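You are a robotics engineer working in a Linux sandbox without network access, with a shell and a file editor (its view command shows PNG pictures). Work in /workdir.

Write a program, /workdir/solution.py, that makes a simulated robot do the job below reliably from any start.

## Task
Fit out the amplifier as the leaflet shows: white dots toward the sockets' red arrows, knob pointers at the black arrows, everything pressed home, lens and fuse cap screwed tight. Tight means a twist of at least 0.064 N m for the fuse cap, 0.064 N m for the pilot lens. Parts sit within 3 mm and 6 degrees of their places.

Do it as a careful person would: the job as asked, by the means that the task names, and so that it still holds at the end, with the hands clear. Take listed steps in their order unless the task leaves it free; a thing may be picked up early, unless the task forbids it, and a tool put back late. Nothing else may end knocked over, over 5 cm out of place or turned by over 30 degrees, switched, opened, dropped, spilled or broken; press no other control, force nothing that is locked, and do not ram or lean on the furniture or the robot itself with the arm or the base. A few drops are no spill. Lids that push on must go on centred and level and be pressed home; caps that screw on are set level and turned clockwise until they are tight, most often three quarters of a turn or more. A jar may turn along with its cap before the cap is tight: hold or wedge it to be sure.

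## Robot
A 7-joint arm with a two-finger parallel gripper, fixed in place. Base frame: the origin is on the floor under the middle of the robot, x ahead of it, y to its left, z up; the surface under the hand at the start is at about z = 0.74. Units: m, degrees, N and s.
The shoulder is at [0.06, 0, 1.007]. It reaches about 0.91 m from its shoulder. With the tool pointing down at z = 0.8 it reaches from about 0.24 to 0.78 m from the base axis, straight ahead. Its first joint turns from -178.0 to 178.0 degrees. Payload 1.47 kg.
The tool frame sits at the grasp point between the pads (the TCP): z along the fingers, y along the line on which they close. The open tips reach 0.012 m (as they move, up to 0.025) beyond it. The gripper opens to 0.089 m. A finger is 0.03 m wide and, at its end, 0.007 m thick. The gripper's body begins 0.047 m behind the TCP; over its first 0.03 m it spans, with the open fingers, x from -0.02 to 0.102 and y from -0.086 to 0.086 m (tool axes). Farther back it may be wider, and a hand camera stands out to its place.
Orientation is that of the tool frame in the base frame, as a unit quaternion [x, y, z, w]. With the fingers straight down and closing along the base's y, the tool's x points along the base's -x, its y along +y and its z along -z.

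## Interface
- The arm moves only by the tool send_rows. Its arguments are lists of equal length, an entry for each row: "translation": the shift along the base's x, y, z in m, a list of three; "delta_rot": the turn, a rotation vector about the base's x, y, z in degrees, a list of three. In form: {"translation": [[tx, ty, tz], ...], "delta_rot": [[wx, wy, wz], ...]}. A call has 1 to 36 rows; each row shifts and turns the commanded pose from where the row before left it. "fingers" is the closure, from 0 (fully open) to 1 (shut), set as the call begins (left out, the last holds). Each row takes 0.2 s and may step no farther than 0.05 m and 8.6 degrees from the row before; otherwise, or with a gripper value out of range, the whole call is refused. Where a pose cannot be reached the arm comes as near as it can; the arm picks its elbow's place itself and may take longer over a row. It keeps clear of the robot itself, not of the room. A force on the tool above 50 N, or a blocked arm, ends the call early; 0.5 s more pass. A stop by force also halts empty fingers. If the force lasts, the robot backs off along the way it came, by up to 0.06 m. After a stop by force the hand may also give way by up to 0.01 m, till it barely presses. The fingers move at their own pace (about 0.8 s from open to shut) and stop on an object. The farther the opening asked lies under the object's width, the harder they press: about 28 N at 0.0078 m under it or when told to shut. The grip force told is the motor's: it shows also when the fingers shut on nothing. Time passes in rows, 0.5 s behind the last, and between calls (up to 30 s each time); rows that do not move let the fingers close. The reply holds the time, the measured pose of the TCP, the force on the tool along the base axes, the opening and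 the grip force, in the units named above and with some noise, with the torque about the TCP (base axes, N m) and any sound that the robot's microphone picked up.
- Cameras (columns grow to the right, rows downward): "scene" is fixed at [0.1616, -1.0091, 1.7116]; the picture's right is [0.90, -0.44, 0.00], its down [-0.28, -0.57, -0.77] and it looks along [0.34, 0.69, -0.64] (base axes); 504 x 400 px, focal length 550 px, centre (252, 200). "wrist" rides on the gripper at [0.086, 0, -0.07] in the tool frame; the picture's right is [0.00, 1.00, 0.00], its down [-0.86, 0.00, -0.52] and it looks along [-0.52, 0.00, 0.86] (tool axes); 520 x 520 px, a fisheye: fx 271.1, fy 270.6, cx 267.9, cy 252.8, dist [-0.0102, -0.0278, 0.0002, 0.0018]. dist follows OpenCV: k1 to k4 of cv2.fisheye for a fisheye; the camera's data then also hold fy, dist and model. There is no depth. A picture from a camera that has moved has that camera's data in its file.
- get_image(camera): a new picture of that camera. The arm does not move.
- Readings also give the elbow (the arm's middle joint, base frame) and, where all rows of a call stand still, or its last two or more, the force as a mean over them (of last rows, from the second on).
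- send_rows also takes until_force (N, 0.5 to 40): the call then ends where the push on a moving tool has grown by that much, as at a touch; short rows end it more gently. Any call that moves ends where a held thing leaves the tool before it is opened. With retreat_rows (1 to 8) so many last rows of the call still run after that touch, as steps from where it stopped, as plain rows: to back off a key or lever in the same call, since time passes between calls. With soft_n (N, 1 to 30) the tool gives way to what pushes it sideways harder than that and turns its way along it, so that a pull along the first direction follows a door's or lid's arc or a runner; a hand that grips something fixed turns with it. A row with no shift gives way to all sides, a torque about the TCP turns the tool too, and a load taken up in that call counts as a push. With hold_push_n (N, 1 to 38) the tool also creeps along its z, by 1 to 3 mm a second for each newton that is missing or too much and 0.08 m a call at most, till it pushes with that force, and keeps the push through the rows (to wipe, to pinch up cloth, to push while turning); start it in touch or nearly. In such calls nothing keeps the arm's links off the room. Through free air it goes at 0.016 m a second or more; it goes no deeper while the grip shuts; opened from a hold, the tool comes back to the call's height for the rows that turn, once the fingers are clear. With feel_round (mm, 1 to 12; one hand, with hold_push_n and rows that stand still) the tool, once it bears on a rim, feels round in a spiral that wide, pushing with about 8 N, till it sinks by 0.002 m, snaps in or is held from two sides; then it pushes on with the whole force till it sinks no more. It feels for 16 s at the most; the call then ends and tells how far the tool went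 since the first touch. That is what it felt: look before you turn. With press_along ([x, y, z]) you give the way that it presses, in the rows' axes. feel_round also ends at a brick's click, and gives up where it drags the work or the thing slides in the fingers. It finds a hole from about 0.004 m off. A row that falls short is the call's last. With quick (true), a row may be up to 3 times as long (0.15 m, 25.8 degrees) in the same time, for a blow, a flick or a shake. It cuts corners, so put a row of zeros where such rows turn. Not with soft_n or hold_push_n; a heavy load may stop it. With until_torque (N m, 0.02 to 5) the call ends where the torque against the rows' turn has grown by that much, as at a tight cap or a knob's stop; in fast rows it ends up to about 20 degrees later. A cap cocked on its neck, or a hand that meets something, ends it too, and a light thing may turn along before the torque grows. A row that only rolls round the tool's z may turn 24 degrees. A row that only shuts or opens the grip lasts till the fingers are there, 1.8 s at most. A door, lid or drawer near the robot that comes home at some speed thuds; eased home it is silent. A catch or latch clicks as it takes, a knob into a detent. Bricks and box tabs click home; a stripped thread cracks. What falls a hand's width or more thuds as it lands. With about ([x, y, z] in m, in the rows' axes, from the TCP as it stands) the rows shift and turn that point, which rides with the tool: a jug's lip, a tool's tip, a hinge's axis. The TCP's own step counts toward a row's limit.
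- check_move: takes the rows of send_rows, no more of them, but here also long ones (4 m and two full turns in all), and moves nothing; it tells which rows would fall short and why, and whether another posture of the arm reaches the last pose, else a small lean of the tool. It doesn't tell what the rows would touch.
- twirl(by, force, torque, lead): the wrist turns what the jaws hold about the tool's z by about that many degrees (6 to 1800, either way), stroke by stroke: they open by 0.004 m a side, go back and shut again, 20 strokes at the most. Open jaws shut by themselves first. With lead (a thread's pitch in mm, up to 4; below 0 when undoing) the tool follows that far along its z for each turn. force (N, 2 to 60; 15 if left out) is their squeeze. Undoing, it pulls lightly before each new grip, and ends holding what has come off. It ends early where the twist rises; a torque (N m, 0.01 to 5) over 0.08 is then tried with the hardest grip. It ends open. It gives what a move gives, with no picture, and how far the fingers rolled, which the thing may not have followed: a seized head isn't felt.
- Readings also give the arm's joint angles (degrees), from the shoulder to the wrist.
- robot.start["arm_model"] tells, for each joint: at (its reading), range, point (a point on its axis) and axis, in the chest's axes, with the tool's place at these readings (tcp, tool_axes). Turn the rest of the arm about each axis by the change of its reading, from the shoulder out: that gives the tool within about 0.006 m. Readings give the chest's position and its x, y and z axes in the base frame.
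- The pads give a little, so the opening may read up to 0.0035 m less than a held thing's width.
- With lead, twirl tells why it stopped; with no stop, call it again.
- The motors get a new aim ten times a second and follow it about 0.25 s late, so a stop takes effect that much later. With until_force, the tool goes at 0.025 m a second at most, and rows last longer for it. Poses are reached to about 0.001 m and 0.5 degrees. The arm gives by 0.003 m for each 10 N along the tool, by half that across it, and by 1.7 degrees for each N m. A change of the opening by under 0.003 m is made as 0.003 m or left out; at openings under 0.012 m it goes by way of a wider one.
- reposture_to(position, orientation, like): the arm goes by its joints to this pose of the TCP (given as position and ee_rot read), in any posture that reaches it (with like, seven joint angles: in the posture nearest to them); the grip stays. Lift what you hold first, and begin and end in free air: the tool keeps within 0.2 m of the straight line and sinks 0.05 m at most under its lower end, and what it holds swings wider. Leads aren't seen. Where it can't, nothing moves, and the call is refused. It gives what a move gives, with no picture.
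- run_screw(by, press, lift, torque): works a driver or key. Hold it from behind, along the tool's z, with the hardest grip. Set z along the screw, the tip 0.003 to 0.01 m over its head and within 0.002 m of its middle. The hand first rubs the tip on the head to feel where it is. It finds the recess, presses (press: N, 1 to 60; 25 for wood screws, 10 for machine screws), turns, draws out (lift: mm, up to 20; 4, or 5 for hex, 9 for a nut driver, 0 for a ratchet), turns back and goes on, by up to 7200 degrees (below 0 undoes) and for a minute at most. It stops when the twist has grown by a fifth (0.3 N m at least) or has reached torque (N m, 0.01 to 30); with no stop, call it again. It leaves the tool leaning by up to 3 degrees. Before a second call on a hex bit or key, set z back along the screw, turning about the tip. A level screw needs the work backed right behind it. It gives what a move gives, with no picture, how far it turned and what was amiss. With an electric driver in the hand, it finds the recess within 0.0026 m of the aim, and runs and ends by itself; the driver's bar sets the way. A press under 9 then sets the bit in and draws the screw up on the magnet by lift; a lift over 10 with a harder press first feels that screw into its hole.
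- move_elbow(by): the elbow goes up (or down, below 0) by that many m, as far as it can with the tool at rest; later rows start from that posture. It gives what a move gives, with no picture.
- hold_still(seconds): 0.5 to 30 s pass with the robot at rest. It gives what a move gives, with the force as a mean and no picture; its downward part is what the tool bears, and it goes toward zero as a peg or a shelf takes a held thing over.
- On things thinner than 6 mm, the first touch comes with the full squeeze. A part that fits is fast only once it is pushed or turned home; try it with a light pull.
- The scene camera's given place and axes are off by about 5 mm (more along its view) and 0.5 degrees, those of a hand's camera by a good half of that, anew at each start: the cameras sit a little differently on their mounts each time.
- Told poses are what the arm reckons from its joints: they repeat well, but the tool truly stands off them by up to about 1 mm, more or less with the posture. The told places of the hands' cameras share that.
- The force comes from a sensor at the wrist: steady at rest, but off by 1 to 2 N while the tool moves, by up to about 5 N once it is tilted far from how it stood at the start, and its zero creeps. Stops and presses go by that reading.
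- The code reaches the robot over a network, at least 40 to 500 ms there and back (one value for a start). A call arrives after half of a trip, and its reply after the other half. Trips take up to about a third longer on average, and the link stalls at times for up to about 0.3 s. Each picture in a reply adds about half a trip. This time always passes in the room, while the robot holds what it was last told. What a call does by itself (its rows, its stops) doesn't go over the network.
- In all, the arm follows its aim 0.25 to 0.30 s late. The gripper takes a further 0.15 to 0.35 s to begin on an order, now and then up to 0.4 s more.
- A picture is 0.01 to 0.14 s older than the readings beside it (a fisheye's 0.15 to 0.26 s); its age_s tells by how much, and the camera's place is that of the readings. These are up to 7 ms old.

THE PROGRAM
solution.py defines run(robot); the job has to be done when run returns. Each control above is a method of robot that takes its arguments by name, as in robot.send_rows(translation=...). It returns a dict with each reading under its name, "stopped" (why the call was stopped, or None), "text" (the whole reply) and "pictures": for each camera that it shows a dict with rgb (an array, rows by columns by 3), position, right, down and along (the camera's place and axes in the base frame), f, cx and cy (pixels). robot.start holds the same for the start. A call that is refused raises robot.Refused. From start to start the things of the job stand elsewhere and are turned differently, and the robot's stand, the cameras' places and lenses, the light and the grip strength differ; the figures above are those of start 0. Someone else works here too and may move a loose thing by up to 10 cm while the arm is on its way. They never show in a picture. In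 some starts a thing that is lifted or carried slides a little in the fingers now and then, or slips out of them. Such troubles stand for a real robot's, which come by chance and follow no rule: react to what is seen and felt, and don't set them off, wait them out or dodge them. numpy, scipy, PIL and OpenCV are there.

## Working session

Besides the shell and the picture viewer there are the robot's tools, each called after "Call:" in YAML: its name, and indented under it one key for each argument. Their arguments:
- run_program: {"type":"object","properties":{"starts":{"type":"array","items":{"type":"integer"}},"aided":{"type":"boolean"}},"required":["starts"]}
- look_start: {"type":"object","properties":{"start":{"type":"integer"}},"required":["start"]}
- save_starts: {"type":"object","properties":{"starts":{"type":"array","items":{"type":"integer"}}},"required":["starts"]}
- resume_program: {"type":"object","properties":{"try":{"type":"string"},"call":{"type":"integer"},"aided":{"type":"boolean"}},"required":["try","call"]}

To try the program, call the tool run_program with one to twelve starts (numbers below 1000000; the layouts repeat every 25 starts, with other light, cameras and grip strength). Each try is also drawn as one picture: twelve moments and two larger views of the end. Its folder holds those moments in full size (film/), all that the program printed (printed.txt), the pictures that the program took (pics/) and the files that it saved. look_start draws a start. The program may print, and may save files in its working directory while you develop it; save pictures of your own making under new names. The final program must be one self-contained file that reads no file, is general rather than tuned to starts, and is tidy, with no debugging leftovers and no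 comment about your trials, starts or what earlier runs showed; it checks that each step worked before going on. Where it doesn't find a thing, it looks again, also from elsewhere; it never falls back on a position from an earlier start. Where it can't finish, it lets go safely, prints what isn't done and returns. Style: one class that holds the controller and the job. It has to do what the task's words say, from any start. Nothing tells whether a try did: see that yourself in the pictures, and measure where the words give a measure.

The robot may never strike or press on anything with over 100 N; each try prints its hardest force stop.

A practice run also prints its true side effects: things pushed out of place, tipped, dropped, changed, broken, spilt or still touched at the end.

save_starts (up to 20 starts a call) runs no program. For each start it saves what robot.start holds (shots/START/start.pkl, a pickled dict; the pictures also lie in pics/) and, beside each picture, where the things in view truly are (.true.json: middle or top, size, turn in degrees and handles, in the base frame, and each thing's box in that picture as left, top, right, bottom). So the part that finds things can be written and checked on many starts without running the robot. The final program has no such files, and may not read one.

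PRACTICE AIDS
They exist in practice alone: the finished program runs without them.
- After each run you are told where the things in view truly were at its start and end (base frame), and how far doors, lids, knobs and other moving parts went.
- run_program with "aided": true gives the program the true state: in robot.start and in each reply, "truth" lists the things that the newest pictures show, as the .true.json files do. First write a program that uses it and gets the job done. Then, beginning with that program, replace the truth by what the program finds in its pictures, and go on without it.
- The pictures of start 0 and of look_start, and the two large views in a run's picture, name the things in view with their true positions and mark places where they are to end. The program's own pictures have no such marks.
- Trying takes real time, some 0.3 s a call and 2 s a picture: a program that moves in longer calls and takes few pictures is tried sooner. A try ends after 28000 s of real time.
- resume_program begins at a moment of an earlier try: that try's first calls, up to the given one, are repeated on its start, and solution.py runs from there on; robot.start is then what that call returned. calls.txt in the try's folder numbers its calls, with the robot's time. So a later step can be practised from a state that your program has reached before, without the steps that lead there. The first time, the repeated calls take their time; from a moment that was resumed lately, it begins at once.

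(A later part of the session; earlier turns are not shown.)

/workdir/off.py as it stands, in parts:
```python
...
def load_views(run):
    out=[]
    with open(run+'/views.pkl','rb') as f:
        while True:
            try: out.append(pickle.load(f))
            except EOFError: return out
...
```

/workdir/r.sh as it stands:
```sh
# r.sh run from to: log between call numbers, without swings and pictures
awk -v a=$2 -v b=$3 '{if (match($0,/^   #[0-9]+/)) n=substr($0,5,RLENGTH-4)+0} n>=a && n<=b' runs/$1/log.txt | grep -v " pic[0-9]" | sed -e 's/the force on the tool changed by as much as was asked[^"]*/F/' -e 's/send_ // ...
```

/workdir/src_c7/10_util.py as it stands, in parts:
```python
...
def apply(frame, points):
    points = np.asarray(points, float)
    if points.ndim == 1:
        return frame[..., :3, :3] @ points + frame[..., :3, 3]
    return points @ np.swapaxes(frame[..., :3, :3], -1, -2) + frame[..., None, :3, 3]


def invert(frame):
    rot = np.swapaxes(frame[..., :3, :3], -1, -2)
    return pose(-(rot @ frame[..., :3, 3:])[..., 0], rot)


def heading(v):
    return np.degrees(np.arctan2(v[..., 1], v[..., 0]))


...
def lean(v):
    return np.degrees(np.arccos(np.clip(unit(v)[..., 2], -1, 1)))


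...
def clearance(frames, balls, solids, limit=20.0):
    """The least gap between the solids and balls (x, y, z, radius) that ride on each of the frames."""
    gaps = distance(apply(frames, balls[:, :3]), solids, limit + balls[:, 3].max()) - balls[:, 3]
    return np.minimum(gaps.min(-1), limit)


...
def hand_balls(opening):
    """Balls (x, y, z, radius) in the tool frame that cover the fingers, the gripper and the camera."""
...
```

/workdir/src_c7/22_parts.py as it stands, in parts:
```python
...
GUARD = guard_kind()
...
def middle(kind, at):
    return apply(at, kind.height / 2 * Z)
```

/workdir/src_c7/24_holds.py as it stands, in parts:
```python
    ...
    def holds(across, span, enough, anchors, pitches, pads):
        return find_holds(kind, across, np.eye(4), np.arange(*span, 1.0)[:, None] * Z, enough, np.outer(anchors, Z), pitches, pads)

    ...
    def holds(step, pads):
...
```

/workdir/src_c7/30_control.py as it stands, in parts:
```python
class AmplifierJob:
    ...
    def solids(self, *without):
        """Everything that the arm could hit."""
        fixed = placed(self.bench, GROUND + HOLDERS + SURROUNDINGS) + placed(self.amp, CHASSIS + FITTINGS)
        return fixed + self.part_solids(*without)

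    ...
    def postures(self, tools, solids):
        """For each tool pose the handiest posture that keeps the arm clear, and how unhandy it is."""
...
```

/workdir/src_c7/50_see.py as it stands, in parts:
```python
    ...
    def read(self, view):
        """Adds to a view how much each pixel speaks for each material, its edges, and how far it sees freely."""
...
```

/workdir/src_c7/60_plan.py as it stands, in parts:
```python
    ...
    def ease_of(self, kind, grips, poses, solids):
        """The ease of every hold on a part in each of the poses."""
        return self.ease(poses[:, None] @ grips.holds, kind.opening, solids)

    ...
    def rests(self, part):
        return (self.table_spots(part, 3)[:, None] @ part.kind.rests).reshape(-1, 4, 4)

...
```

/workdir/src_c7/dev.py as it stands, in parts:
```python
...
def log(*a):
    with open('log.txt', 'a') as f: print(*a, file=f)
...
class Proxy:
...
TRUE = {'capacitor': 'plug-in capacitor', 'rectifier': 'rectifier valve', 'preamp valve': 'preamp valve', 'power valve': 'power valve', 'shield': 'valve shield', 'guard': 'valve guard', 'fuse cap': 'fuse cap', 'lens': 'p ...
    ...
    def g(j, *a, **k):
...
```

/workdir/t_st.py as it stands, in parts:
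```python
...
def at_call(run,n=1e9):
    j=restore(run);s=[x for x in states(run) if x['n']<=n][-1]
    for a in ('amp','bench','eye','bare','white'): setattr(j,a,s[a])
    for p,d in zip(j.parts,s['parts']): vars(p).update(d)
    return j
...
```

```bash
cd /workdir && cat > t_yaw.py <<'E'
import re,sys,glob
for r in sorted(glob.glob('runs/%s_start*'%sys.argv[1])):
    L=open(r+'/log.txt').read().split('\n');o=[];dot=None;kind=None
    for i,l in enumerate(L):
        m=re.match(r'> push_on (\w+)',l)
        if m: kind=m[1]
        m=re.match(r'< find_dot .*head (-?[\d.]+) .*TRUE d\[(.*?)\] tilt (\d+) yaw (-?[\d.]+)',l)
        if m: dot=(float(m[1])-float(m[4])+180)%360-180;d=[float(x) for x in m[2].split()];tilt=m[3]
        m=re.match(r'MOVED (.*?) \[(.*?)\] tilt 0 yaw (-?[\d.]+)',l)
        if m and dot is not None and kind[:4] in m[1] and float(m[2].split()[2])>830:
            o.append('%s dot%+.1f d(%.1f,%.1f) t%s end%s'%(kind[:3],(dot+45)%90-45,d[0],d[1],tilt,m[3][:-2]));dot=None
    print(r[9:],' | '.join(o))
E
python t_yaw.py 025; python t_yaw.py 023
```

```text
start12 rec dot+0.0 d(-1.1,-0.5) t0 end-85 | cap dot-1.0 d(-0.4,-0.4) t0 end-85 | pre dot-0.4 d(-0.4,-0.4) t0 end-91 | pre dot-0.3 d(-0.1,1.5) t0 end-89 | pow dot+0.6 d(-0.1,-0.4) t0 end-91 | pow dot+0.6 d(-0.1,-0.5) t0 end-91
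start14 rec dot+0.6 d(0.4,-0.9) t0 end89 | cap dot+0.7 d(0.4,0.1) t0 end89 | pre dot+0.3 d(0.4,0.1) t0 end88 | pre dot+0.2 d(0.4,0.1) t0 end89 | pow dot-1.4 d(0.2,0.1) t0 end91 | pow dot+0.1 d(0.4,-0.9) t0 end90
start16 rec dot+0.3 d(-0.6,-0.4) t0 end-90 | cap dot-1.1 d(-0.6,-0.4) t0 end-88 | pre dot-0.1 d(0.4,0.6) t0 end-91 | pre dot-0.9 d(-1.6,0.6) t0 end-89 | pow dot-1.2 d(-0.3,0.6) t0 end-90 | pow dot+0.6 d(0.4,-0.4) t0 end-91
start17 rec dot+0.2 d(0.3,-0.8) t0 end-90 | cap dot+0.6 d(-0.7,-1.0) t0 end-88 | pre dot+0.1 d(1.0,0.0) t0 end-90 | pre dot+1.5 d(-0.7,0.2) t0 end-91 | pow dot+0.0 d(0.3,-0.8) t0 end-91 | pow dot+1.4 d(0.3,-0.8) t0 end-91
start19 rec dot-1.2 d(1.1,0.1) t0 end-88 | cap dot-0.7 d(0.8,0.1) t0 end-89 | pre dot-0.2 d(1.1,-0.9) t0 end-90 | pre dot-2.5 d(-0.2,1.1) t0 end-87 | pow dot+1.0 d(-0.2,1.1) t0 end-90 | pow dot-0.4 d(0.1,0.1) t0 end-89
start20 rec dot-0.9 d(0.4,-1.5) t0 end-85 | cap dot+1.5 d(-0.6,-0.5) t0 end-92 | pre dot+0.3 d(0.3,-0.5) t0 end-91 | pre dot+0.8 d(0.3,-2.5) t0 end-91 | pow dot-0.2 d(-0.1,-1.5) t0 end-90 | pow dot+0.6 d(-1.1,-0.5) t0 end-91
start21 rec dot+2.0 d(-1.2,-0.4) t0 end-92 | cap dot-0.1 d(0.8,-1.5) t0 end-90 | pre dot+0.2 d(0.7,-2.5) t0 end-90 | pre dot-1.1 d(-0.3,0.5) t0 end-90 | pow dot-0.9 d(0.8,-0.5) t0 end-89 | pow dot-0.4 d(-0.7,-0.6) t0 end-90
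start22 rec dot-1.4 d(0.6,-0.2) t0 end-89 | cap dot+0.8 d(-0.3,-1.2) t0 end-91 | pre dot+1.4 d(-0.7,-1.2) t0 end-91 | pre dot-0.4 d(-0.4,-0.3) t0 end-89 | pow dot-1.1 d(0.6,-0.2) t0 end-89 | pow dot+0.0 d(-0.4,-0.2) t0 end-90
start23 rec dot+0.2 d(-0.4,0.1) t0 end-90 | cap dot-1.2 d(1.4,0.1) t0 end-89 | pre dot+1.2 d(0.6,0.0) t0 end-90 | pre dot+0.4 d(-0.3,1.1) t0 end-89 | pow dot+0.5 d(0.7,-0.9) t0 end-91 | pow dot+1.1 d(0.4,-0.9) t0 end-91
start24 rec dot-0.2 d(-0.4,1.7) t0 end-89 | cap dot+0.8 d(-0.4,-0.5) t0 end-91 | pre dot-0.1 d(0.6,-0.3) t0 end-88 | pre dot-0.5 d(-1.4,0.7) t0 end-89 | pow dot-0.4 d(0.6,1.5) t0 end-90 | pow dot+0.5 d(-0.9,0.6) t0 end-91
start0 
start1 rec dot-1.8 d(0.1,0.1) t0 end-89
start11 rec dot+0.0 d(1.4,1.3) t0 end-89 | cap dot+0.2 d(-0.2,1.8) t0 end-90 | pre dot+0.0 d(0.4,1.3) t0 end-94 | pre dot-0.4 d(0.5,2.5) t0 end-90
start2 rec dot+0.0 d(0.0,-0.0) t0 end-90 | cap dot-0.7 d(-0.1,-0.0) t0 end-89 | pre dot+0.3 d(0.0,1.0) t0 end-90
start3 
start4 rec dot-1.1 d(0.2,0.7) t0 end-89 | cap dot-0.3 d(-0.8,-0.3) t0 end-85 | pre dot+1.7 d(-0.5,-0.3) t0 end-90 | pre dot+1.5 d(-0.5,-0.3) t0 end-92 | pow dot-0.2 d(0.2,0.7) t0 end-90 | pow dot+1.4 d(-1.0,-1.1) t0 end-92
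start5 rec dot-1.3 d(0.7,-0.8) t0 end-88 | cap dot+1.7 d(0.7,0.2) t0 end-92 | pre dot+0.3 d(-0.3,0.1) t0 end-90 | pre dot+0.2 d(-0.3,-0.9) t0 end-86 | pow dot+1.4 d(0.8,0.2) t0 end-93
start6 rec dot-4.0 d(0.6,-1.1) t0 end-87 | cap dot-2.8 d(1.6,-2.1) t0 end-87 | pre dot-0.3 d(0.5,0.9) t0 end-90 | pre dot-1.0 d(1.6,-0.0) t0 end-90
start8 rec dot+0.4 d(0.2,0.4) t0 end-90 | cap dot+1.0 d(0.4,0.4) t0 end-89 | pre dot+1.2 d(-0.8,0.4) t0 end-92 | pre dot+0.7 d(0.2,0.4) t0 end-91 | pow dot+0.5 d(-0.6,-0.6) t0 end-91 | pow dot+0.2 d(0.4,-0.5) t0 end-90
start9 rec dot-0.2 d(1.4,-0.0) t0 end-90 | cap dot-2.0 d(1.4,-0.7) t0 end-88 | pre dot-0.2 d(1.4,0.3) t0 end-90 | pre dot+0.1 d(0.4,-0.7) t0 end-91 | pow dot-1.2 d(2.2,0.7) t0 end-90 | pow dot-0.4 d(1.4,0.3) t0 end-90
```

```bash
cd /workdir && grep -n "find_dot" runs/025_start12/log.txt | head -2; grep -E "^> take|^> push_on" runs/025_start12/log.txt | head -8; sh r.sh 025_start12 78 112 | cut -c1-130; echo; sh r.sh 025_start20 96 108
```

```text
76:< find_dot  K[ -10.1 -225.   798.5] tilt 0 head 150.0 q0.57 TRUE d[-1.1 -0.5  0.1] tilt 0 yaw -120.0 ft [0.749, 0.849] 
127:< find_dot  K[135.  225.2 789. ] tilt 0 head 167.0 q0.65 TRUE d[-0.4 -0.4 -0.4] tilt 0 yaw -102.0 ft [0.749, 0.829] 
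> push_on rectifier [ 62.  -32.  805.5] 13 7 call 43
> take recti hop(4.6/0.0 rest) call 49
> take recti hop(0.3/0.2 final) call 78
> push_on capacitor [ 62.   32.  805.5] 13 7 call 107
> take capac hop(0.4/0.3 final) call 123
> push_on preamp valve [ -8.  125.  805.5] 13 7 call 160
> take pream hop(0.4/0.2 final) call 177
> push_on preamp valve [ -8.   62.  805.5] 13 7 call 206
< dot_in 150.0 from 154 c1.75 z23.2 
< find_dot K[ -10.1 -225. 798.5] tilt 0 head 150.0 q0.57 TRUE d[-1.1 -0.5 0.1] tilt 0 yaw -120.0 ft [0.749, 0.849] 
< plan_fit recti hop(0.3/0.2 final) lean 0>0 end K[ 62. -32. 855.] pitch 0 
> take recti hop(0.3/0.2 final) call 78
< confirm True here 0.55 near 0.60 
 #84 t165 K[ -10. -225. 821.2] F[0.4 0.1 0.2] w44.8/0 u7 
 #85 t166 K[ -10. -225. 821.3] F[0.3 0. 0.2] w37.6/23 g 
 #86 t169 K[ -10. -225. 861.4] F[ 0.3 0. -0.6] w37.6/24 u15 
 #90 t174 K[ 61.9 -31.9 895.3] F[ 0.5 0.1 -0.5] w37.2/22 u5 
 #91 t179 K[ 62. -31.7 877.9] F[0.3 0. 0.5] w37.2/22 u4 S18
< lower above 0.1 
< seat above 0.1 
 #92 t180 K[ 62. -31.7 877.9] F[0.2 0. 0. ] w44.8/0 g 
 #93 t182 K[ 62.1 -31.8 928.4] F[ 0.2 0. -0.1] w44.8/0 
 #95 t185 K[ 62.2 -31.9 954. ] F[0.4 0.1 0. ] w0.0/22 g 
 #96 t187 K[ 62.2 -31.8 937.8] F[0.3 0.1 0. ] w0.0/22 u5 
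 #97 t191 K[ 62.4 -31.7 930.2] F[ 0.2 -0.3 0.6] w0.0/22 u3 S18
 #99 t194 K[ 62.1 -31.8 930.1] F[0.4 0.1 6.3] w0.0/22 
 #100 t196 K[ 62.1 -32. 930. ] F[ 0. 0.4 12.6] w0.0/22 
 #101 t198 K[ 61.2 -31.6 929.8] F[ 0.2 0.2 18.8] w0.0/22 
 #102 t199 K[ 61.3 -31.6 928.8] F[ 0.1 0. 22.6] w0.0/22 ['heard: snap']
 #103 t201 K[ 60.5 -32.2 928.9] F[0.8 0.2 0.5] w0.0/23 
 #104 t203 K[ 61.4 -32.2 953.8] F[ 0.4 0. -0.4] w0.0/23 
< press 0.40 {'snap'} 
MOVED rectifier valve [ 61.7 -32.4 854.6] tilt 0 yaw -85.0 call 107
< check_chassis [565.1 -19.7 0.4] -0.05 
> push_on capacitor [ 62. 32. 805.5] 13 7 call 107

< dot_in 9.1 from 1 c1.11 z24.8 
< find_dot K[ 60.1 225.3 798.5] tilt 0 head 9.1 q0.56 TRUE d[ 0.4 -1.5 -0.4] tilt 0 yaw 100.0 ft [0.749, 0.849] 
< plan_fit recti hop(0.6/0.2 final) lean 0>0 end K[ 62. -32. 855.] pitch 0 
> take recti hop(0.6/0.2 final) call 96
< confirm True here 0.55 near 0.57 
 #102 t197 K[ 60.5 225.1 820.5] F[0. 0.2 0.5] w45.6/0 u7 
 #103 t198 K[ 60.5 225.2 820.9] F[-0.3 0.5 1. ] w37.6/23 g 
 #104 t200 K[ 60.6 225. 861.3] F[ 0.1 0.2 -0.1] w37.6/24 u15 
 #108 t208 K[ 62.2 -32.4 894.2] F[-0.4 0.4 -0.2] w37.2/23 u5 
```

```bash
cd /workdir && grep -E "^[<>!MT]" runs/025_start24/log.txt | cut -c1-170 | awk '/push_on guard/{p=1} p' | grep -v "^< confirm" | head -32; echo; grep -E "^[<>!MT]" runs/025_start23/log.txt | cut -c1-170 | awk '/push_on guard/{p=1} p' | grep -v "^< confirm" | head -26; cat t_st.py; python t_st.py 025_start24:730 025_start24:751 025_start23:673
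```

```text
> push_on guard [ -8. -73. 803.] 50 9 call 722
< locate . K[ 217.  -193.2  760.9] tilt 68 head -90.8 q0.71 TRUE d[-47.2   1.5  18.4] tilt 112 yaw 89.0 ft [0.74, 0.82] cpu2
< plan_hop guard hop(inf/0.0 rest) lean 100>30 end K[-105. -435.  808.] pitch 119  cpu9
< plan_escape guard hop(inf/0.0 rest) lean 100>30 end K[-105. -435.  808.] pitch 119  cpu14
> make_room guard call 730
> nudge guard call 730
< plan_nudge None None
! make_room no way to take the guard
! push_on no way to take the guard
> recover call 730
< check_chassis  [565.2 179.6   0.7] 0.04 
> push_on guard [ -8. -73. 803.] 50 9 call 737
< locate . K[ 169.7 -192.4  780.5] tilt 114 head 89.1 q0.81 TRUE d[ 0.   0.7 -1.3] tilt 112 yaw 89.0 ft [0.74, 0.82] cpu5
< plan_hop guard hop(inf/0.0 rest) lean 78>30 end K[-105. -435.  808.] pitch 119  cpu7
< plan_escape guard hop(inf/0.0 rest) lean 78>30 end K[-105. -435.  808.] pitch 119  cpu12
> make_room guard call 751
> nudge guard call 751
< plan_nudge None None
! make_room no way to take the guard
! push_on no way to take the guard
> recover call 751
< check_chassis  [565.3 179.6   0.7] 0.08 
> push_on guard [ -8. -73. 803.] 50 9 call 757
< locate . K[ 169.1 -192.6  780.4] tilt 113 head 89.2 q0.74 TRUE d[ 0.4  0.8 -1.1] tilt 112 yaw 89.0 ft [0.74, 0.82] cpu3
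< plan_hop guard hop(inf/0.0 rest) lean 78>30 end K[-105. -435.  808.] pitch 119  cpu9
< plan_escape guard hop(inf/0.0 rest) lean 78>30 end K[-105. -435.  808.] pitch 119  cpu15
> make_room guard call 765
> nudge guard call 765
< plan_nudge None None
! make_room no way to take the guard
! push_on no way to take the guard
> recover call 765

> push_on guard [ -8. -73. 803.] 50 9 call 666
< locate . K[ 102.4 -312.3  770.1] tilt 89 head -120.6 q0.92 TRUE d[-0.2  0.2  0.1] tilt 90 yaw -121.0 ft [0.748, 0.792] cpu3
< plan_hop guard hop(inf/0.0 rest) lean 90>30 end K[-195. -225.  808.] pitch 119  cpu8
< plan_escape guard hop(inf/0.0 rest) lean 90>30 end K[-195. -225.  808.] pitch 119  cpu12
> make_room guard call 673
> nudge guard call 673
< plan_nudge None None
! make_room no way to take the guard
! push_on no way to take the guard
> recover call 673
< check_chassis  [ 564.6 -120.    -0.2] 0.02 
> push_on guard [ -8. -73. 803.] 50 9 call 678
< locate . K[ 102.3 -312.9  770.5] tilt 90 head -120.0 q0.89 TRUE d[-0.   0.9 -0.4] tilt 90 yaw -121.0 ft [0.748, 0.792] cpu3
< plan_hop guard hop(10.7/0.0 rest) lean 30>60 end K[-165.  435.  808.] pitch 90  cpu9
> take guard hop(10.7/0.0 rest) call 685
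< lower  above 0.0 
> survey . guard call 705
MOVED valve guard [-162.4  434.   807.2] tilt 89 yaw 119.0 call 711
< survey . guaNone kno[-15 211] kno[-73 210] kno[-118  270] fus[-164  461] len[-100 -321] fus[ -75 -210] cpu7
< locate . K[-162.1  433.5  806.6] tilt 89 head -66.9 q0.77 TRUE d[-0.3  0.5  0.6] tilt 89 yaw 119.0 ft [0.738, 0.876] cpu16
< plan_hop guard hop(3.3/0.0 final) lean 73>15 end K[ -8. -73. 854.] pitch 15  cpu8
> take guard hop(3.3/0.0 final) call 732
< lower  above 11.1 
< seat  above 3.5 
< press 1.10 {'snap'} 
MOVED valve guard [ -7.6 -73.  855.2] tilt 0 yaw 90.0 call 768
from off import *
def states(run):
    S=[]
    with open(run+'/state.pkl','rb') as g:
        while True:
            try: S.append(pickle.load(g))
            except EOFError: return S
def at_call(run,n=1e9):
    j=restore(run);s=[x for x in states(run) if x['n']<=n][-1]
    for a in ('amp','bench','eye','bare','white'): setattr(j,a,s[a])
    for p,d in zip(j.parts,s['parts']): vars(p).update(d)
    return j
def last_views(run,j,n=1e9,k=2):
    return [view_of(j,x) for x in load_views(run) if x[0]<=n][-k:]
if __name__=='__main__':
    ims=[]
    for a in sys.argv[1].split(','):
        r,n=a.split(':');run='runs/'+r;j=at_call(run,int(n))
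        for v in last_views(run,j,int(n),int(sys.argv[2]) if len(sys.argv)>2 else 1):
            im=label(v.rgb,'%s #%d'%(r[4:],v.n))
            for p in j.parts:
                if p.at is not None and not p.fitted:
                    for q in project(v,apply(p.at,p.kind.skin)): cv2.circle(im,(int(q[0]),int(q[1])),0,(0,255,0),-1)
            ims.append(im[:440])
    save(tile(ims,3))Traceback (most recent call last):
  File "/workdir/t_st.py", line 19, in <module>
    for v in last_views(run,j,int(n),int(sys.argv[2]) if len(sys.argv)>2 else 1):
                                     ~~~^^^^^^^^^^^^^
ValueError: invalid literal for int() with base 10: '025_start24:751'
```

View /workdir/tmp/a.png

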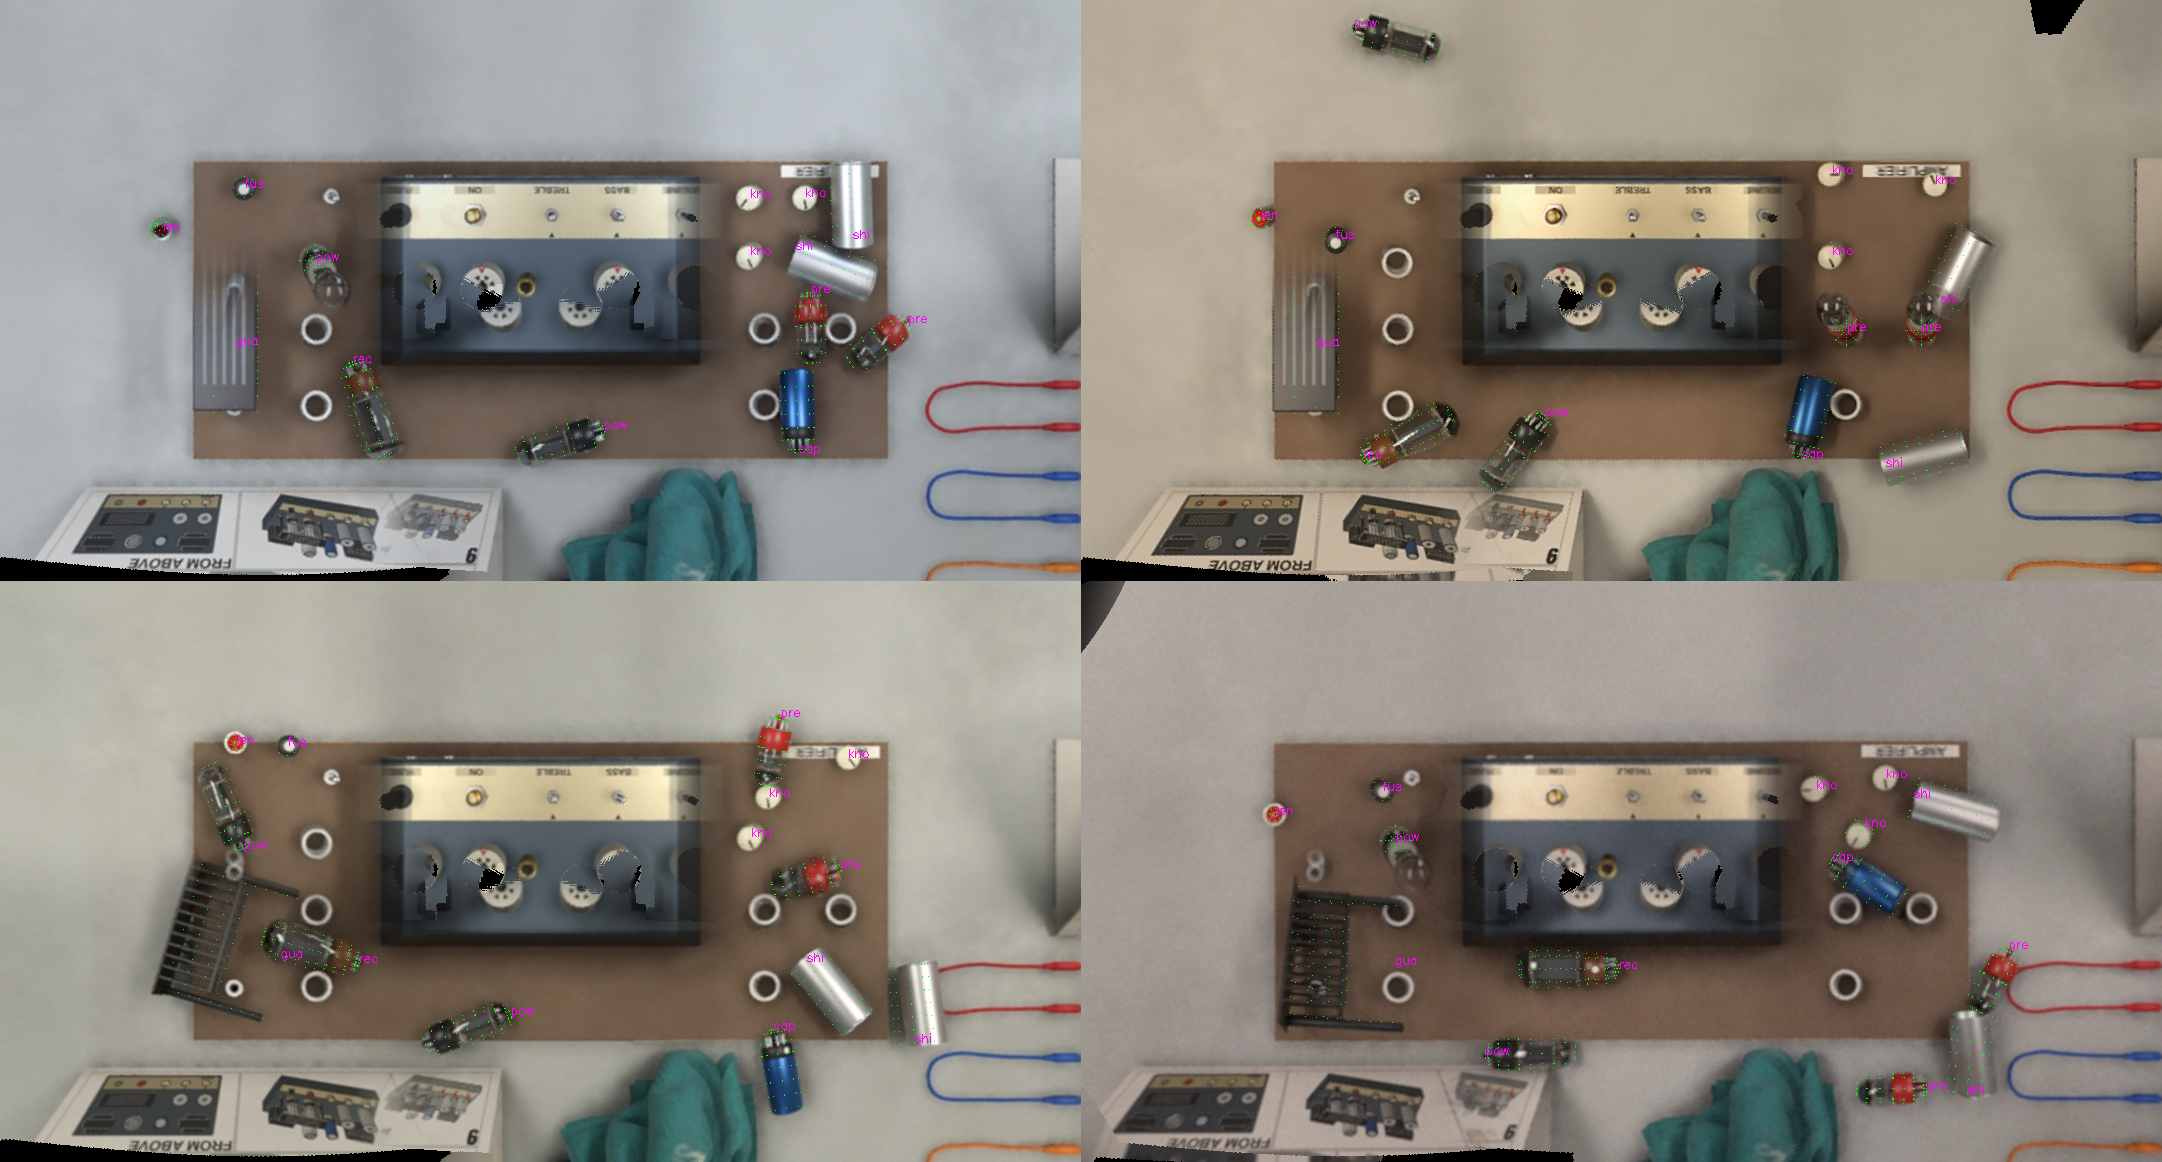

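```bash
cd /workdir && python t_st.py 025_start24:730,025_start24:751,025_start23:673,025_start23:705 2 && python - <<'E'
import cv2
a=cv2.imread('/workdir/tmp/a.png');print(a.shape)
E
grep -n "MOVED valve guard" runs/025_start24/log.txt; grep -E "^> take|^> push_on" runs/025_start24/log.txt | head -12
```

```text
(1320, 1560, 3)
167:MOVED valve guard [ 168.6 -191.4  780.3] tilt 113 yaw 89.0 call 156
> push_on rectifier [ 62.  -32.  805.5] 13 7 call 44
> take recti hop(3.3/0.0 rest) call 50
> take recti hop(0.3/0.2 final) call 79
> push_on capacitor [ 62.   32.  805.5] 13 7 call 108
> take capac hop(9.3/0.0 rest) call 116
> take capac hop(3.7/0.0 rest) call 136
> take capac hop(0.6/0.2 final) call 170
> push_on preamp valve [ -8.  125.  805.5] 13 7 call 205
> take pream hop(4.2/0.0 rest) call 211
> take pream hop(0.4/0.2 final) call 252
> take pream hop(0.4/0.2 final) call 281
> push_on preamp valve [ -8.   62.  805.5] 13 7 call 309
```

View /workdir/tmp/a.png

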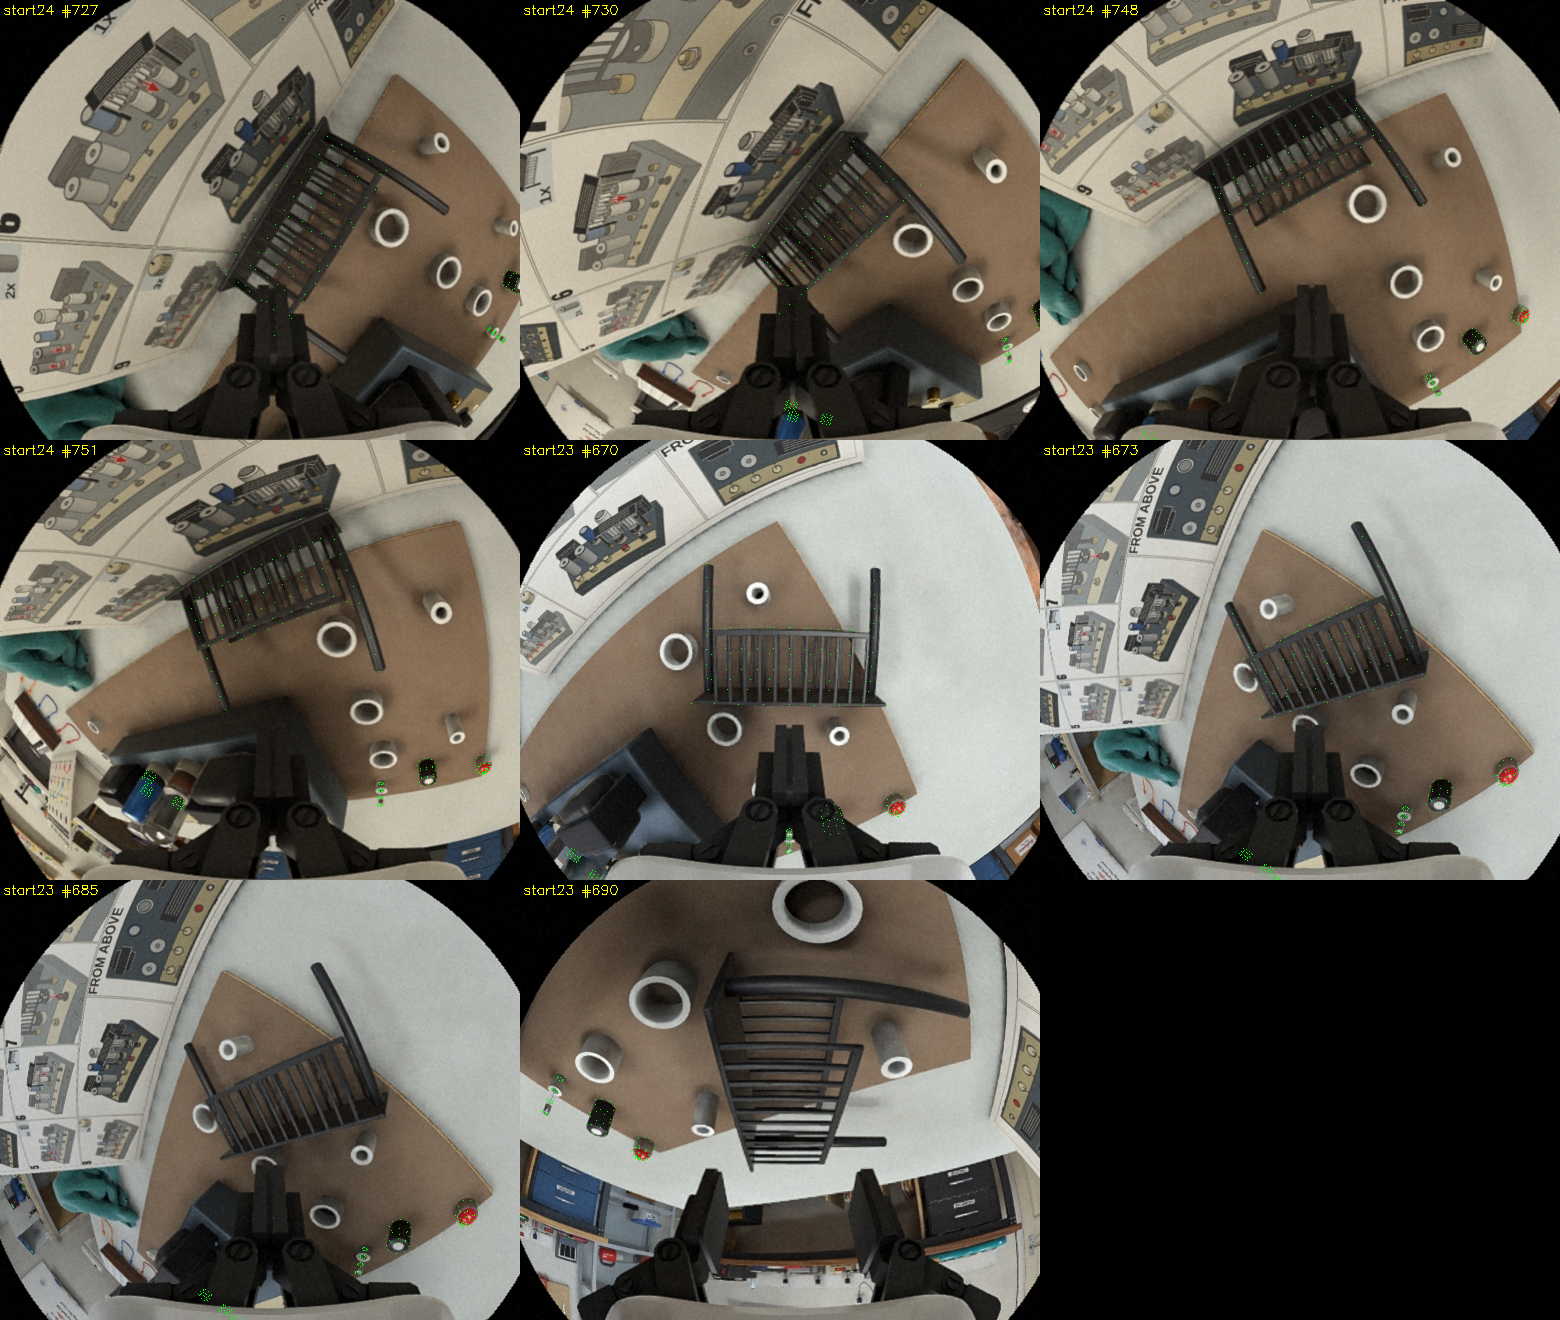

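```bash
cd /workdir && cat > tmp/q.py <<'E'
import sys;sys.path.insert(0,'.')
from t_st import *
for run,n in (('025_start23',673),('025_start24',751)):
    j=at_call('runs/'+run,n);g=j.parts[0];S=j.solids(g)
    print(run,[(p.kind.name,apply(invert(j.amp),middle(p.kind,p.at)).round()) for p in j.parts if not p.fitted and p.at is not None])
    for name in ('usual','spare'):
        G=getattr(GUARD,name);take=j.ease_of(GUARD,G,g.at@G.rolls,S).min(0);lay=j.ease_of(GUARD,G,j.rests(g),S).min(0)
        print(name,len(G.holds),'take',np.isfinite(take).sum(),'lay',np.isfinite(lay).sum(),'both',np.isfinite(take+lay).sum(), 'rails',(G.widths==51).sum())
        T=(g.at@G.rolls)[:,None]@G.holds;T=T.reshape(-1,4,4);ok=lean(-T[:,:3,2])<50
        c=clearance(T[ok],hand_balls(60),S);print('  steep',ok.sum(),'hand clear',(c>1).sum(),'reach',np.isfinite(j.postures(T[ok],S)[1]).sum())
G=GUARD.usual;r=G.widths==51
print(np.unique(np.round(G.holds[r][:,:3,2],2),axis=0,return_counts=True))
E
python tmp/q.py; grep -E "guard" runs/025_start24/log.txt | head -3; python - <<'E'
import sys;sys.path.insert(0,'/workdir')
from off import *
for n,o,_ in load_views('/workdir/runs/025_start24'):
    for t in o.get('truth') or []:
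        if t['name']=='valve guard' and n<160: print(n,t['centre'],t['tilt'],end=' | ')
E
```

```text
025_start23 [('guard', array([ 102., -312.,  770.])), ('knob', array([-15., 209., 756.])), ('knob', array([-74., 210., 756.])), ('knob', array([-122.,  269.,  748.])), ('fuse cap', array([ -75., -260.,  760.])), ('lens', array([-100., -321.,  760.])), ('fuse', array([ -75., -210.,  765.]))]
usual 1694 take 0 lay 853 both 0 rails 944
  steep 744 hand clear 520 reach 212
spare 2694 take 0 lay 1373 both 0 rails 1500
  steep 1156 hand clear 872 reach 296
025_start24 [('guard', array([ 170., -192.,  781.])), ('knob', array([-64., 283., 756.])), ('knob', array([-15., 209., 756.])), ('knob', array([-106.,  204.,  756.])), ('fuse cap', array([ -52., -271.,  760.])), ('lens', array([ -72., -346.,  757.])), ('fuse', array([ -75., -210.,  765.]))]
usual 1694 take 0 lay 853 both 0 rails 944
  steep 744 hand clear 0 reach 0
spare 2694 take 0 lay 1373 both 0 rails 1500
  steep 1156 hand clear 0 reach 0
(array([[-1. ,  0. , -0. ],
       [-1. , -0.3,  0. ],
       [-1. ,  0.3, -0. ],
       [-0.9, -0.5,  0. ],
       [-0.9,  0.5, -0. ],
       [-0.7, -0.7,  0. ],
       [-0.7,  0.7, -0. ],
       [-0.5, -0.9,  0. ],
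       [-0.5,  0.9, -0. ],
       [-0.3, -1. ,  0. ],
       [-0.3,  1. , -0. ],
       [-0. , -1. ,  0. ],
       [ 0. ,  1. , -0. ],
       [ 0.3, -1. ,  0. ],
       [ 0.3,  1. , -0. ],
       [ 0.5, -0.9,  0. ],
       [ 0.5,  0.9, -0. ],
       [ 0.7, -0.7,  0. ],
       [ 0.7,  0.7, -0. ],
       [ 0.9, -0.5,  0. ],
       [ 0.9,  0.5, -0. ],
       [ 1. , -0.3,  0. ],
       [ 1. ,  0.3, -0. ],
       [ 1. , -0. ,  0. ]]), array([ 4, 10, 10, 38, 38, 40, 40, 50, 50, 76, 76, 40, 40, 76, 76, 50, 50, 40, 40, 38, 38, 10, 10,  4]))
MOVED valve guard [ 168.6 -191.4  780.3] tilt 113 yaw 89.0 call 156
> push_on guard [ -8. -73. 803.] 50 9 call 722
< plan_hop guard hop(inf/0.0 rest) lean 100>30 end K[-105. -435.  808.] pitch 119  cpu9
3 [0.723, -0.01, 0.77] 90 | 6 [0.723, -0.01, 0.77] 90 | 10 [0.723, -0.01, 0.77] 90 | 13 [0.723, -0.01, 0.77] 90 | 17 [0.723, -0.01, 0.77] 90 | 26 [0.723, -0.01, 0.77] 90 | 29 [0.723, -0.01, 0.77] 90 | 32 [0.723, -0.01, 0.77] 90 | 35 [0.723, -0.01, 0.77] 90 | 38 [0.723, -0.01, 0.77] 90 | 41 [0.723, -0.01, 0.77] 90 | 44 [0.723, -0.01, 0.77] 90 | 47 [0.723, -0.01, 0.77] 90 | 50 [0.723, -0.01, 0.77] 90 | 55 [0.723, -0.01, 0.77] 90 | 69 [0.723, -0.01, 0.77] 90 | 72 [0.723, -0.01, 0.77] 90 | 75 [0.723, -0.01, 0.77] 90 | 79 [0.723, -0.01, 0.77] 90 | 84 [0.723, -0.01, 0.77] 90 | 108 [0.723, -0.01, 0.77] 90 | 112 [0.723, -0.01, 0.77] 90 | 116 [0.723, -0.01, 0.77] 90 | 121 [0.723, -0.01, 0.77] 90 | 133 [0.723, -0.01, 0.77] 90 | 136 [0.723, -0.01, 0.77] 90 | 140 [0.723, -0.01, 0.77] 90 | 156 [0.734, -0.012, 0.781] 113 | 159 [0.734, -0.012, 0.781] 113 | 
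```

```bash
cd /workdir && sh r.sh 025_start24 133 157 XX | cut -c1-150; grep "< survey" runs/025_start24/log.txt;  python t_st.py 025_start24:44,025_start24:159 2; cp tmp/a.png tmp/b.png; python - <<'E'
import sys;sys.path.insert(0,'/workdir')
from t_st import *
j=at_call('runs/025_start24',136);g=j.parts[0];print(apply(invert(j.amp),middle(GUARD,g.at)),lean(g.at[:3,2]),heading(g.at[:3,2]),g.quality)
E
```

```text
MOVED plug-in capacitor [-104.6 -434.2 756.3] tilt 90 yaw 180.0 call 133
 #134 t286 swing K[ -60. -474. 846.] q[ -29 40 0 79 -10 86 -115] dq0 
< locate . K[-104.6 -435.1 755.7] tilt 90 head 169.3 q0.80 TRUE d[-0. 0.9 0.6] tilt 90 yaw 180.0 ft [0.739, 0.774] 
< plan_hop capac hop(3.7/0.0 final) lean 60>30 end K[ 135. -225. 789.] pitch 30 cpu2
> take capac hop(3.7/0.0 rest) call 136
 #137 t295 swing K[ -96. -515. 839.] q[ -54 58 0 59 33 109 -148] dq0 
 #138 t296 swing K[-106. -502. 796.] q[ -55 63 0 60 33 108 -148] dq1 
< confirm True here 0.72 near 0.72 
 #141 t301 K[-105.1 -457.9 770.4] F[ 1.3 0.7 -0.1] w40.3/0 u7 
 #142 t303 K[-105.3 -458.2 770.3] F[1.1 0.5 0. ] w32.8/23 g 
 #143 t305 K[-105.3 -458.3 810.2] F[ 1.2 0.8 -0.7] w32.8/23 u15 
 #144 t307 swing K[ -95. -470. 851.] q[ -53 48 1 75 34 102 -149] dq0 
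 #145 t310 swing K[ 152. -208. 965.] q[ 8 33 -1 77 -32 67 -69] dq1 
 #146 t312 swing K[ 135. -211. 853.] q[ 8 43 -1 77 -32 67 -69] dq1 
 #147 t314 K[ 135.3 -210.2 828.6] F[-0.5 -0.6 -0.3] w32.8/23 u5 
 #148 t317 K[ 135.5 -210.3 820.2] F[-0.6 -0.8 1.4] w32.8/23 u4 S12
< lower above 8.0 
 #149 t319 K[ 134.8 -207.9 822. ] F[-0.4 -0.7 0.5] w32.8/22 u4 S7
 #150 t323 K[ 134.9 -212.4 812.6] F[-0.2 -0.7 0.6] w32.8/23 u4 S15
< seat above 0.4 
 #151 t325 K[ 134.9 -212.5 812.6] F[-0.4 -0.5 0.2] w40.9/0 g 
 #152 t328 K[ 135. -188. 855.6] F[-0.3 -0.6 0.1] w40.9/0 
 #153 t329 swing K[ 145. -187. 910.] q[ 9 38 0 76 -32 69 -68] dq0 
 #154 t332 swing K[ 124. -188. 890.] q[ 2 22 1 109 -42 30 -148] dq1 
MOVED plug-in capacitor [ 134.6 -225.4 788.3] tilt 0 yaw 96.0 call 156
MOVED valve guard [ 168.6 -191.4 780.3] tilt 113 yaw 89.0 call 156
 #157 t336 swing K[ 136. -207. 895.] q[ 8 40 -1 74 -29 72 -72] dq1 
< survey . gua[ 229 -204] cap[156 149] pre[ 49 256] pre[-126  304] rec[  87 -242] shi[ 30 328] shi[131 330] kno[-64 283] kno[-14 210] kno[-105  205] pow[135 -40] pow[-218 -240] fus[ -52 -270] len[ -69 -345] fus[ -75 -210] cpu23
[ 229.2 -203.8  761.9] 73.03374187130132 159.07108107043658 0.430240388275028
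```

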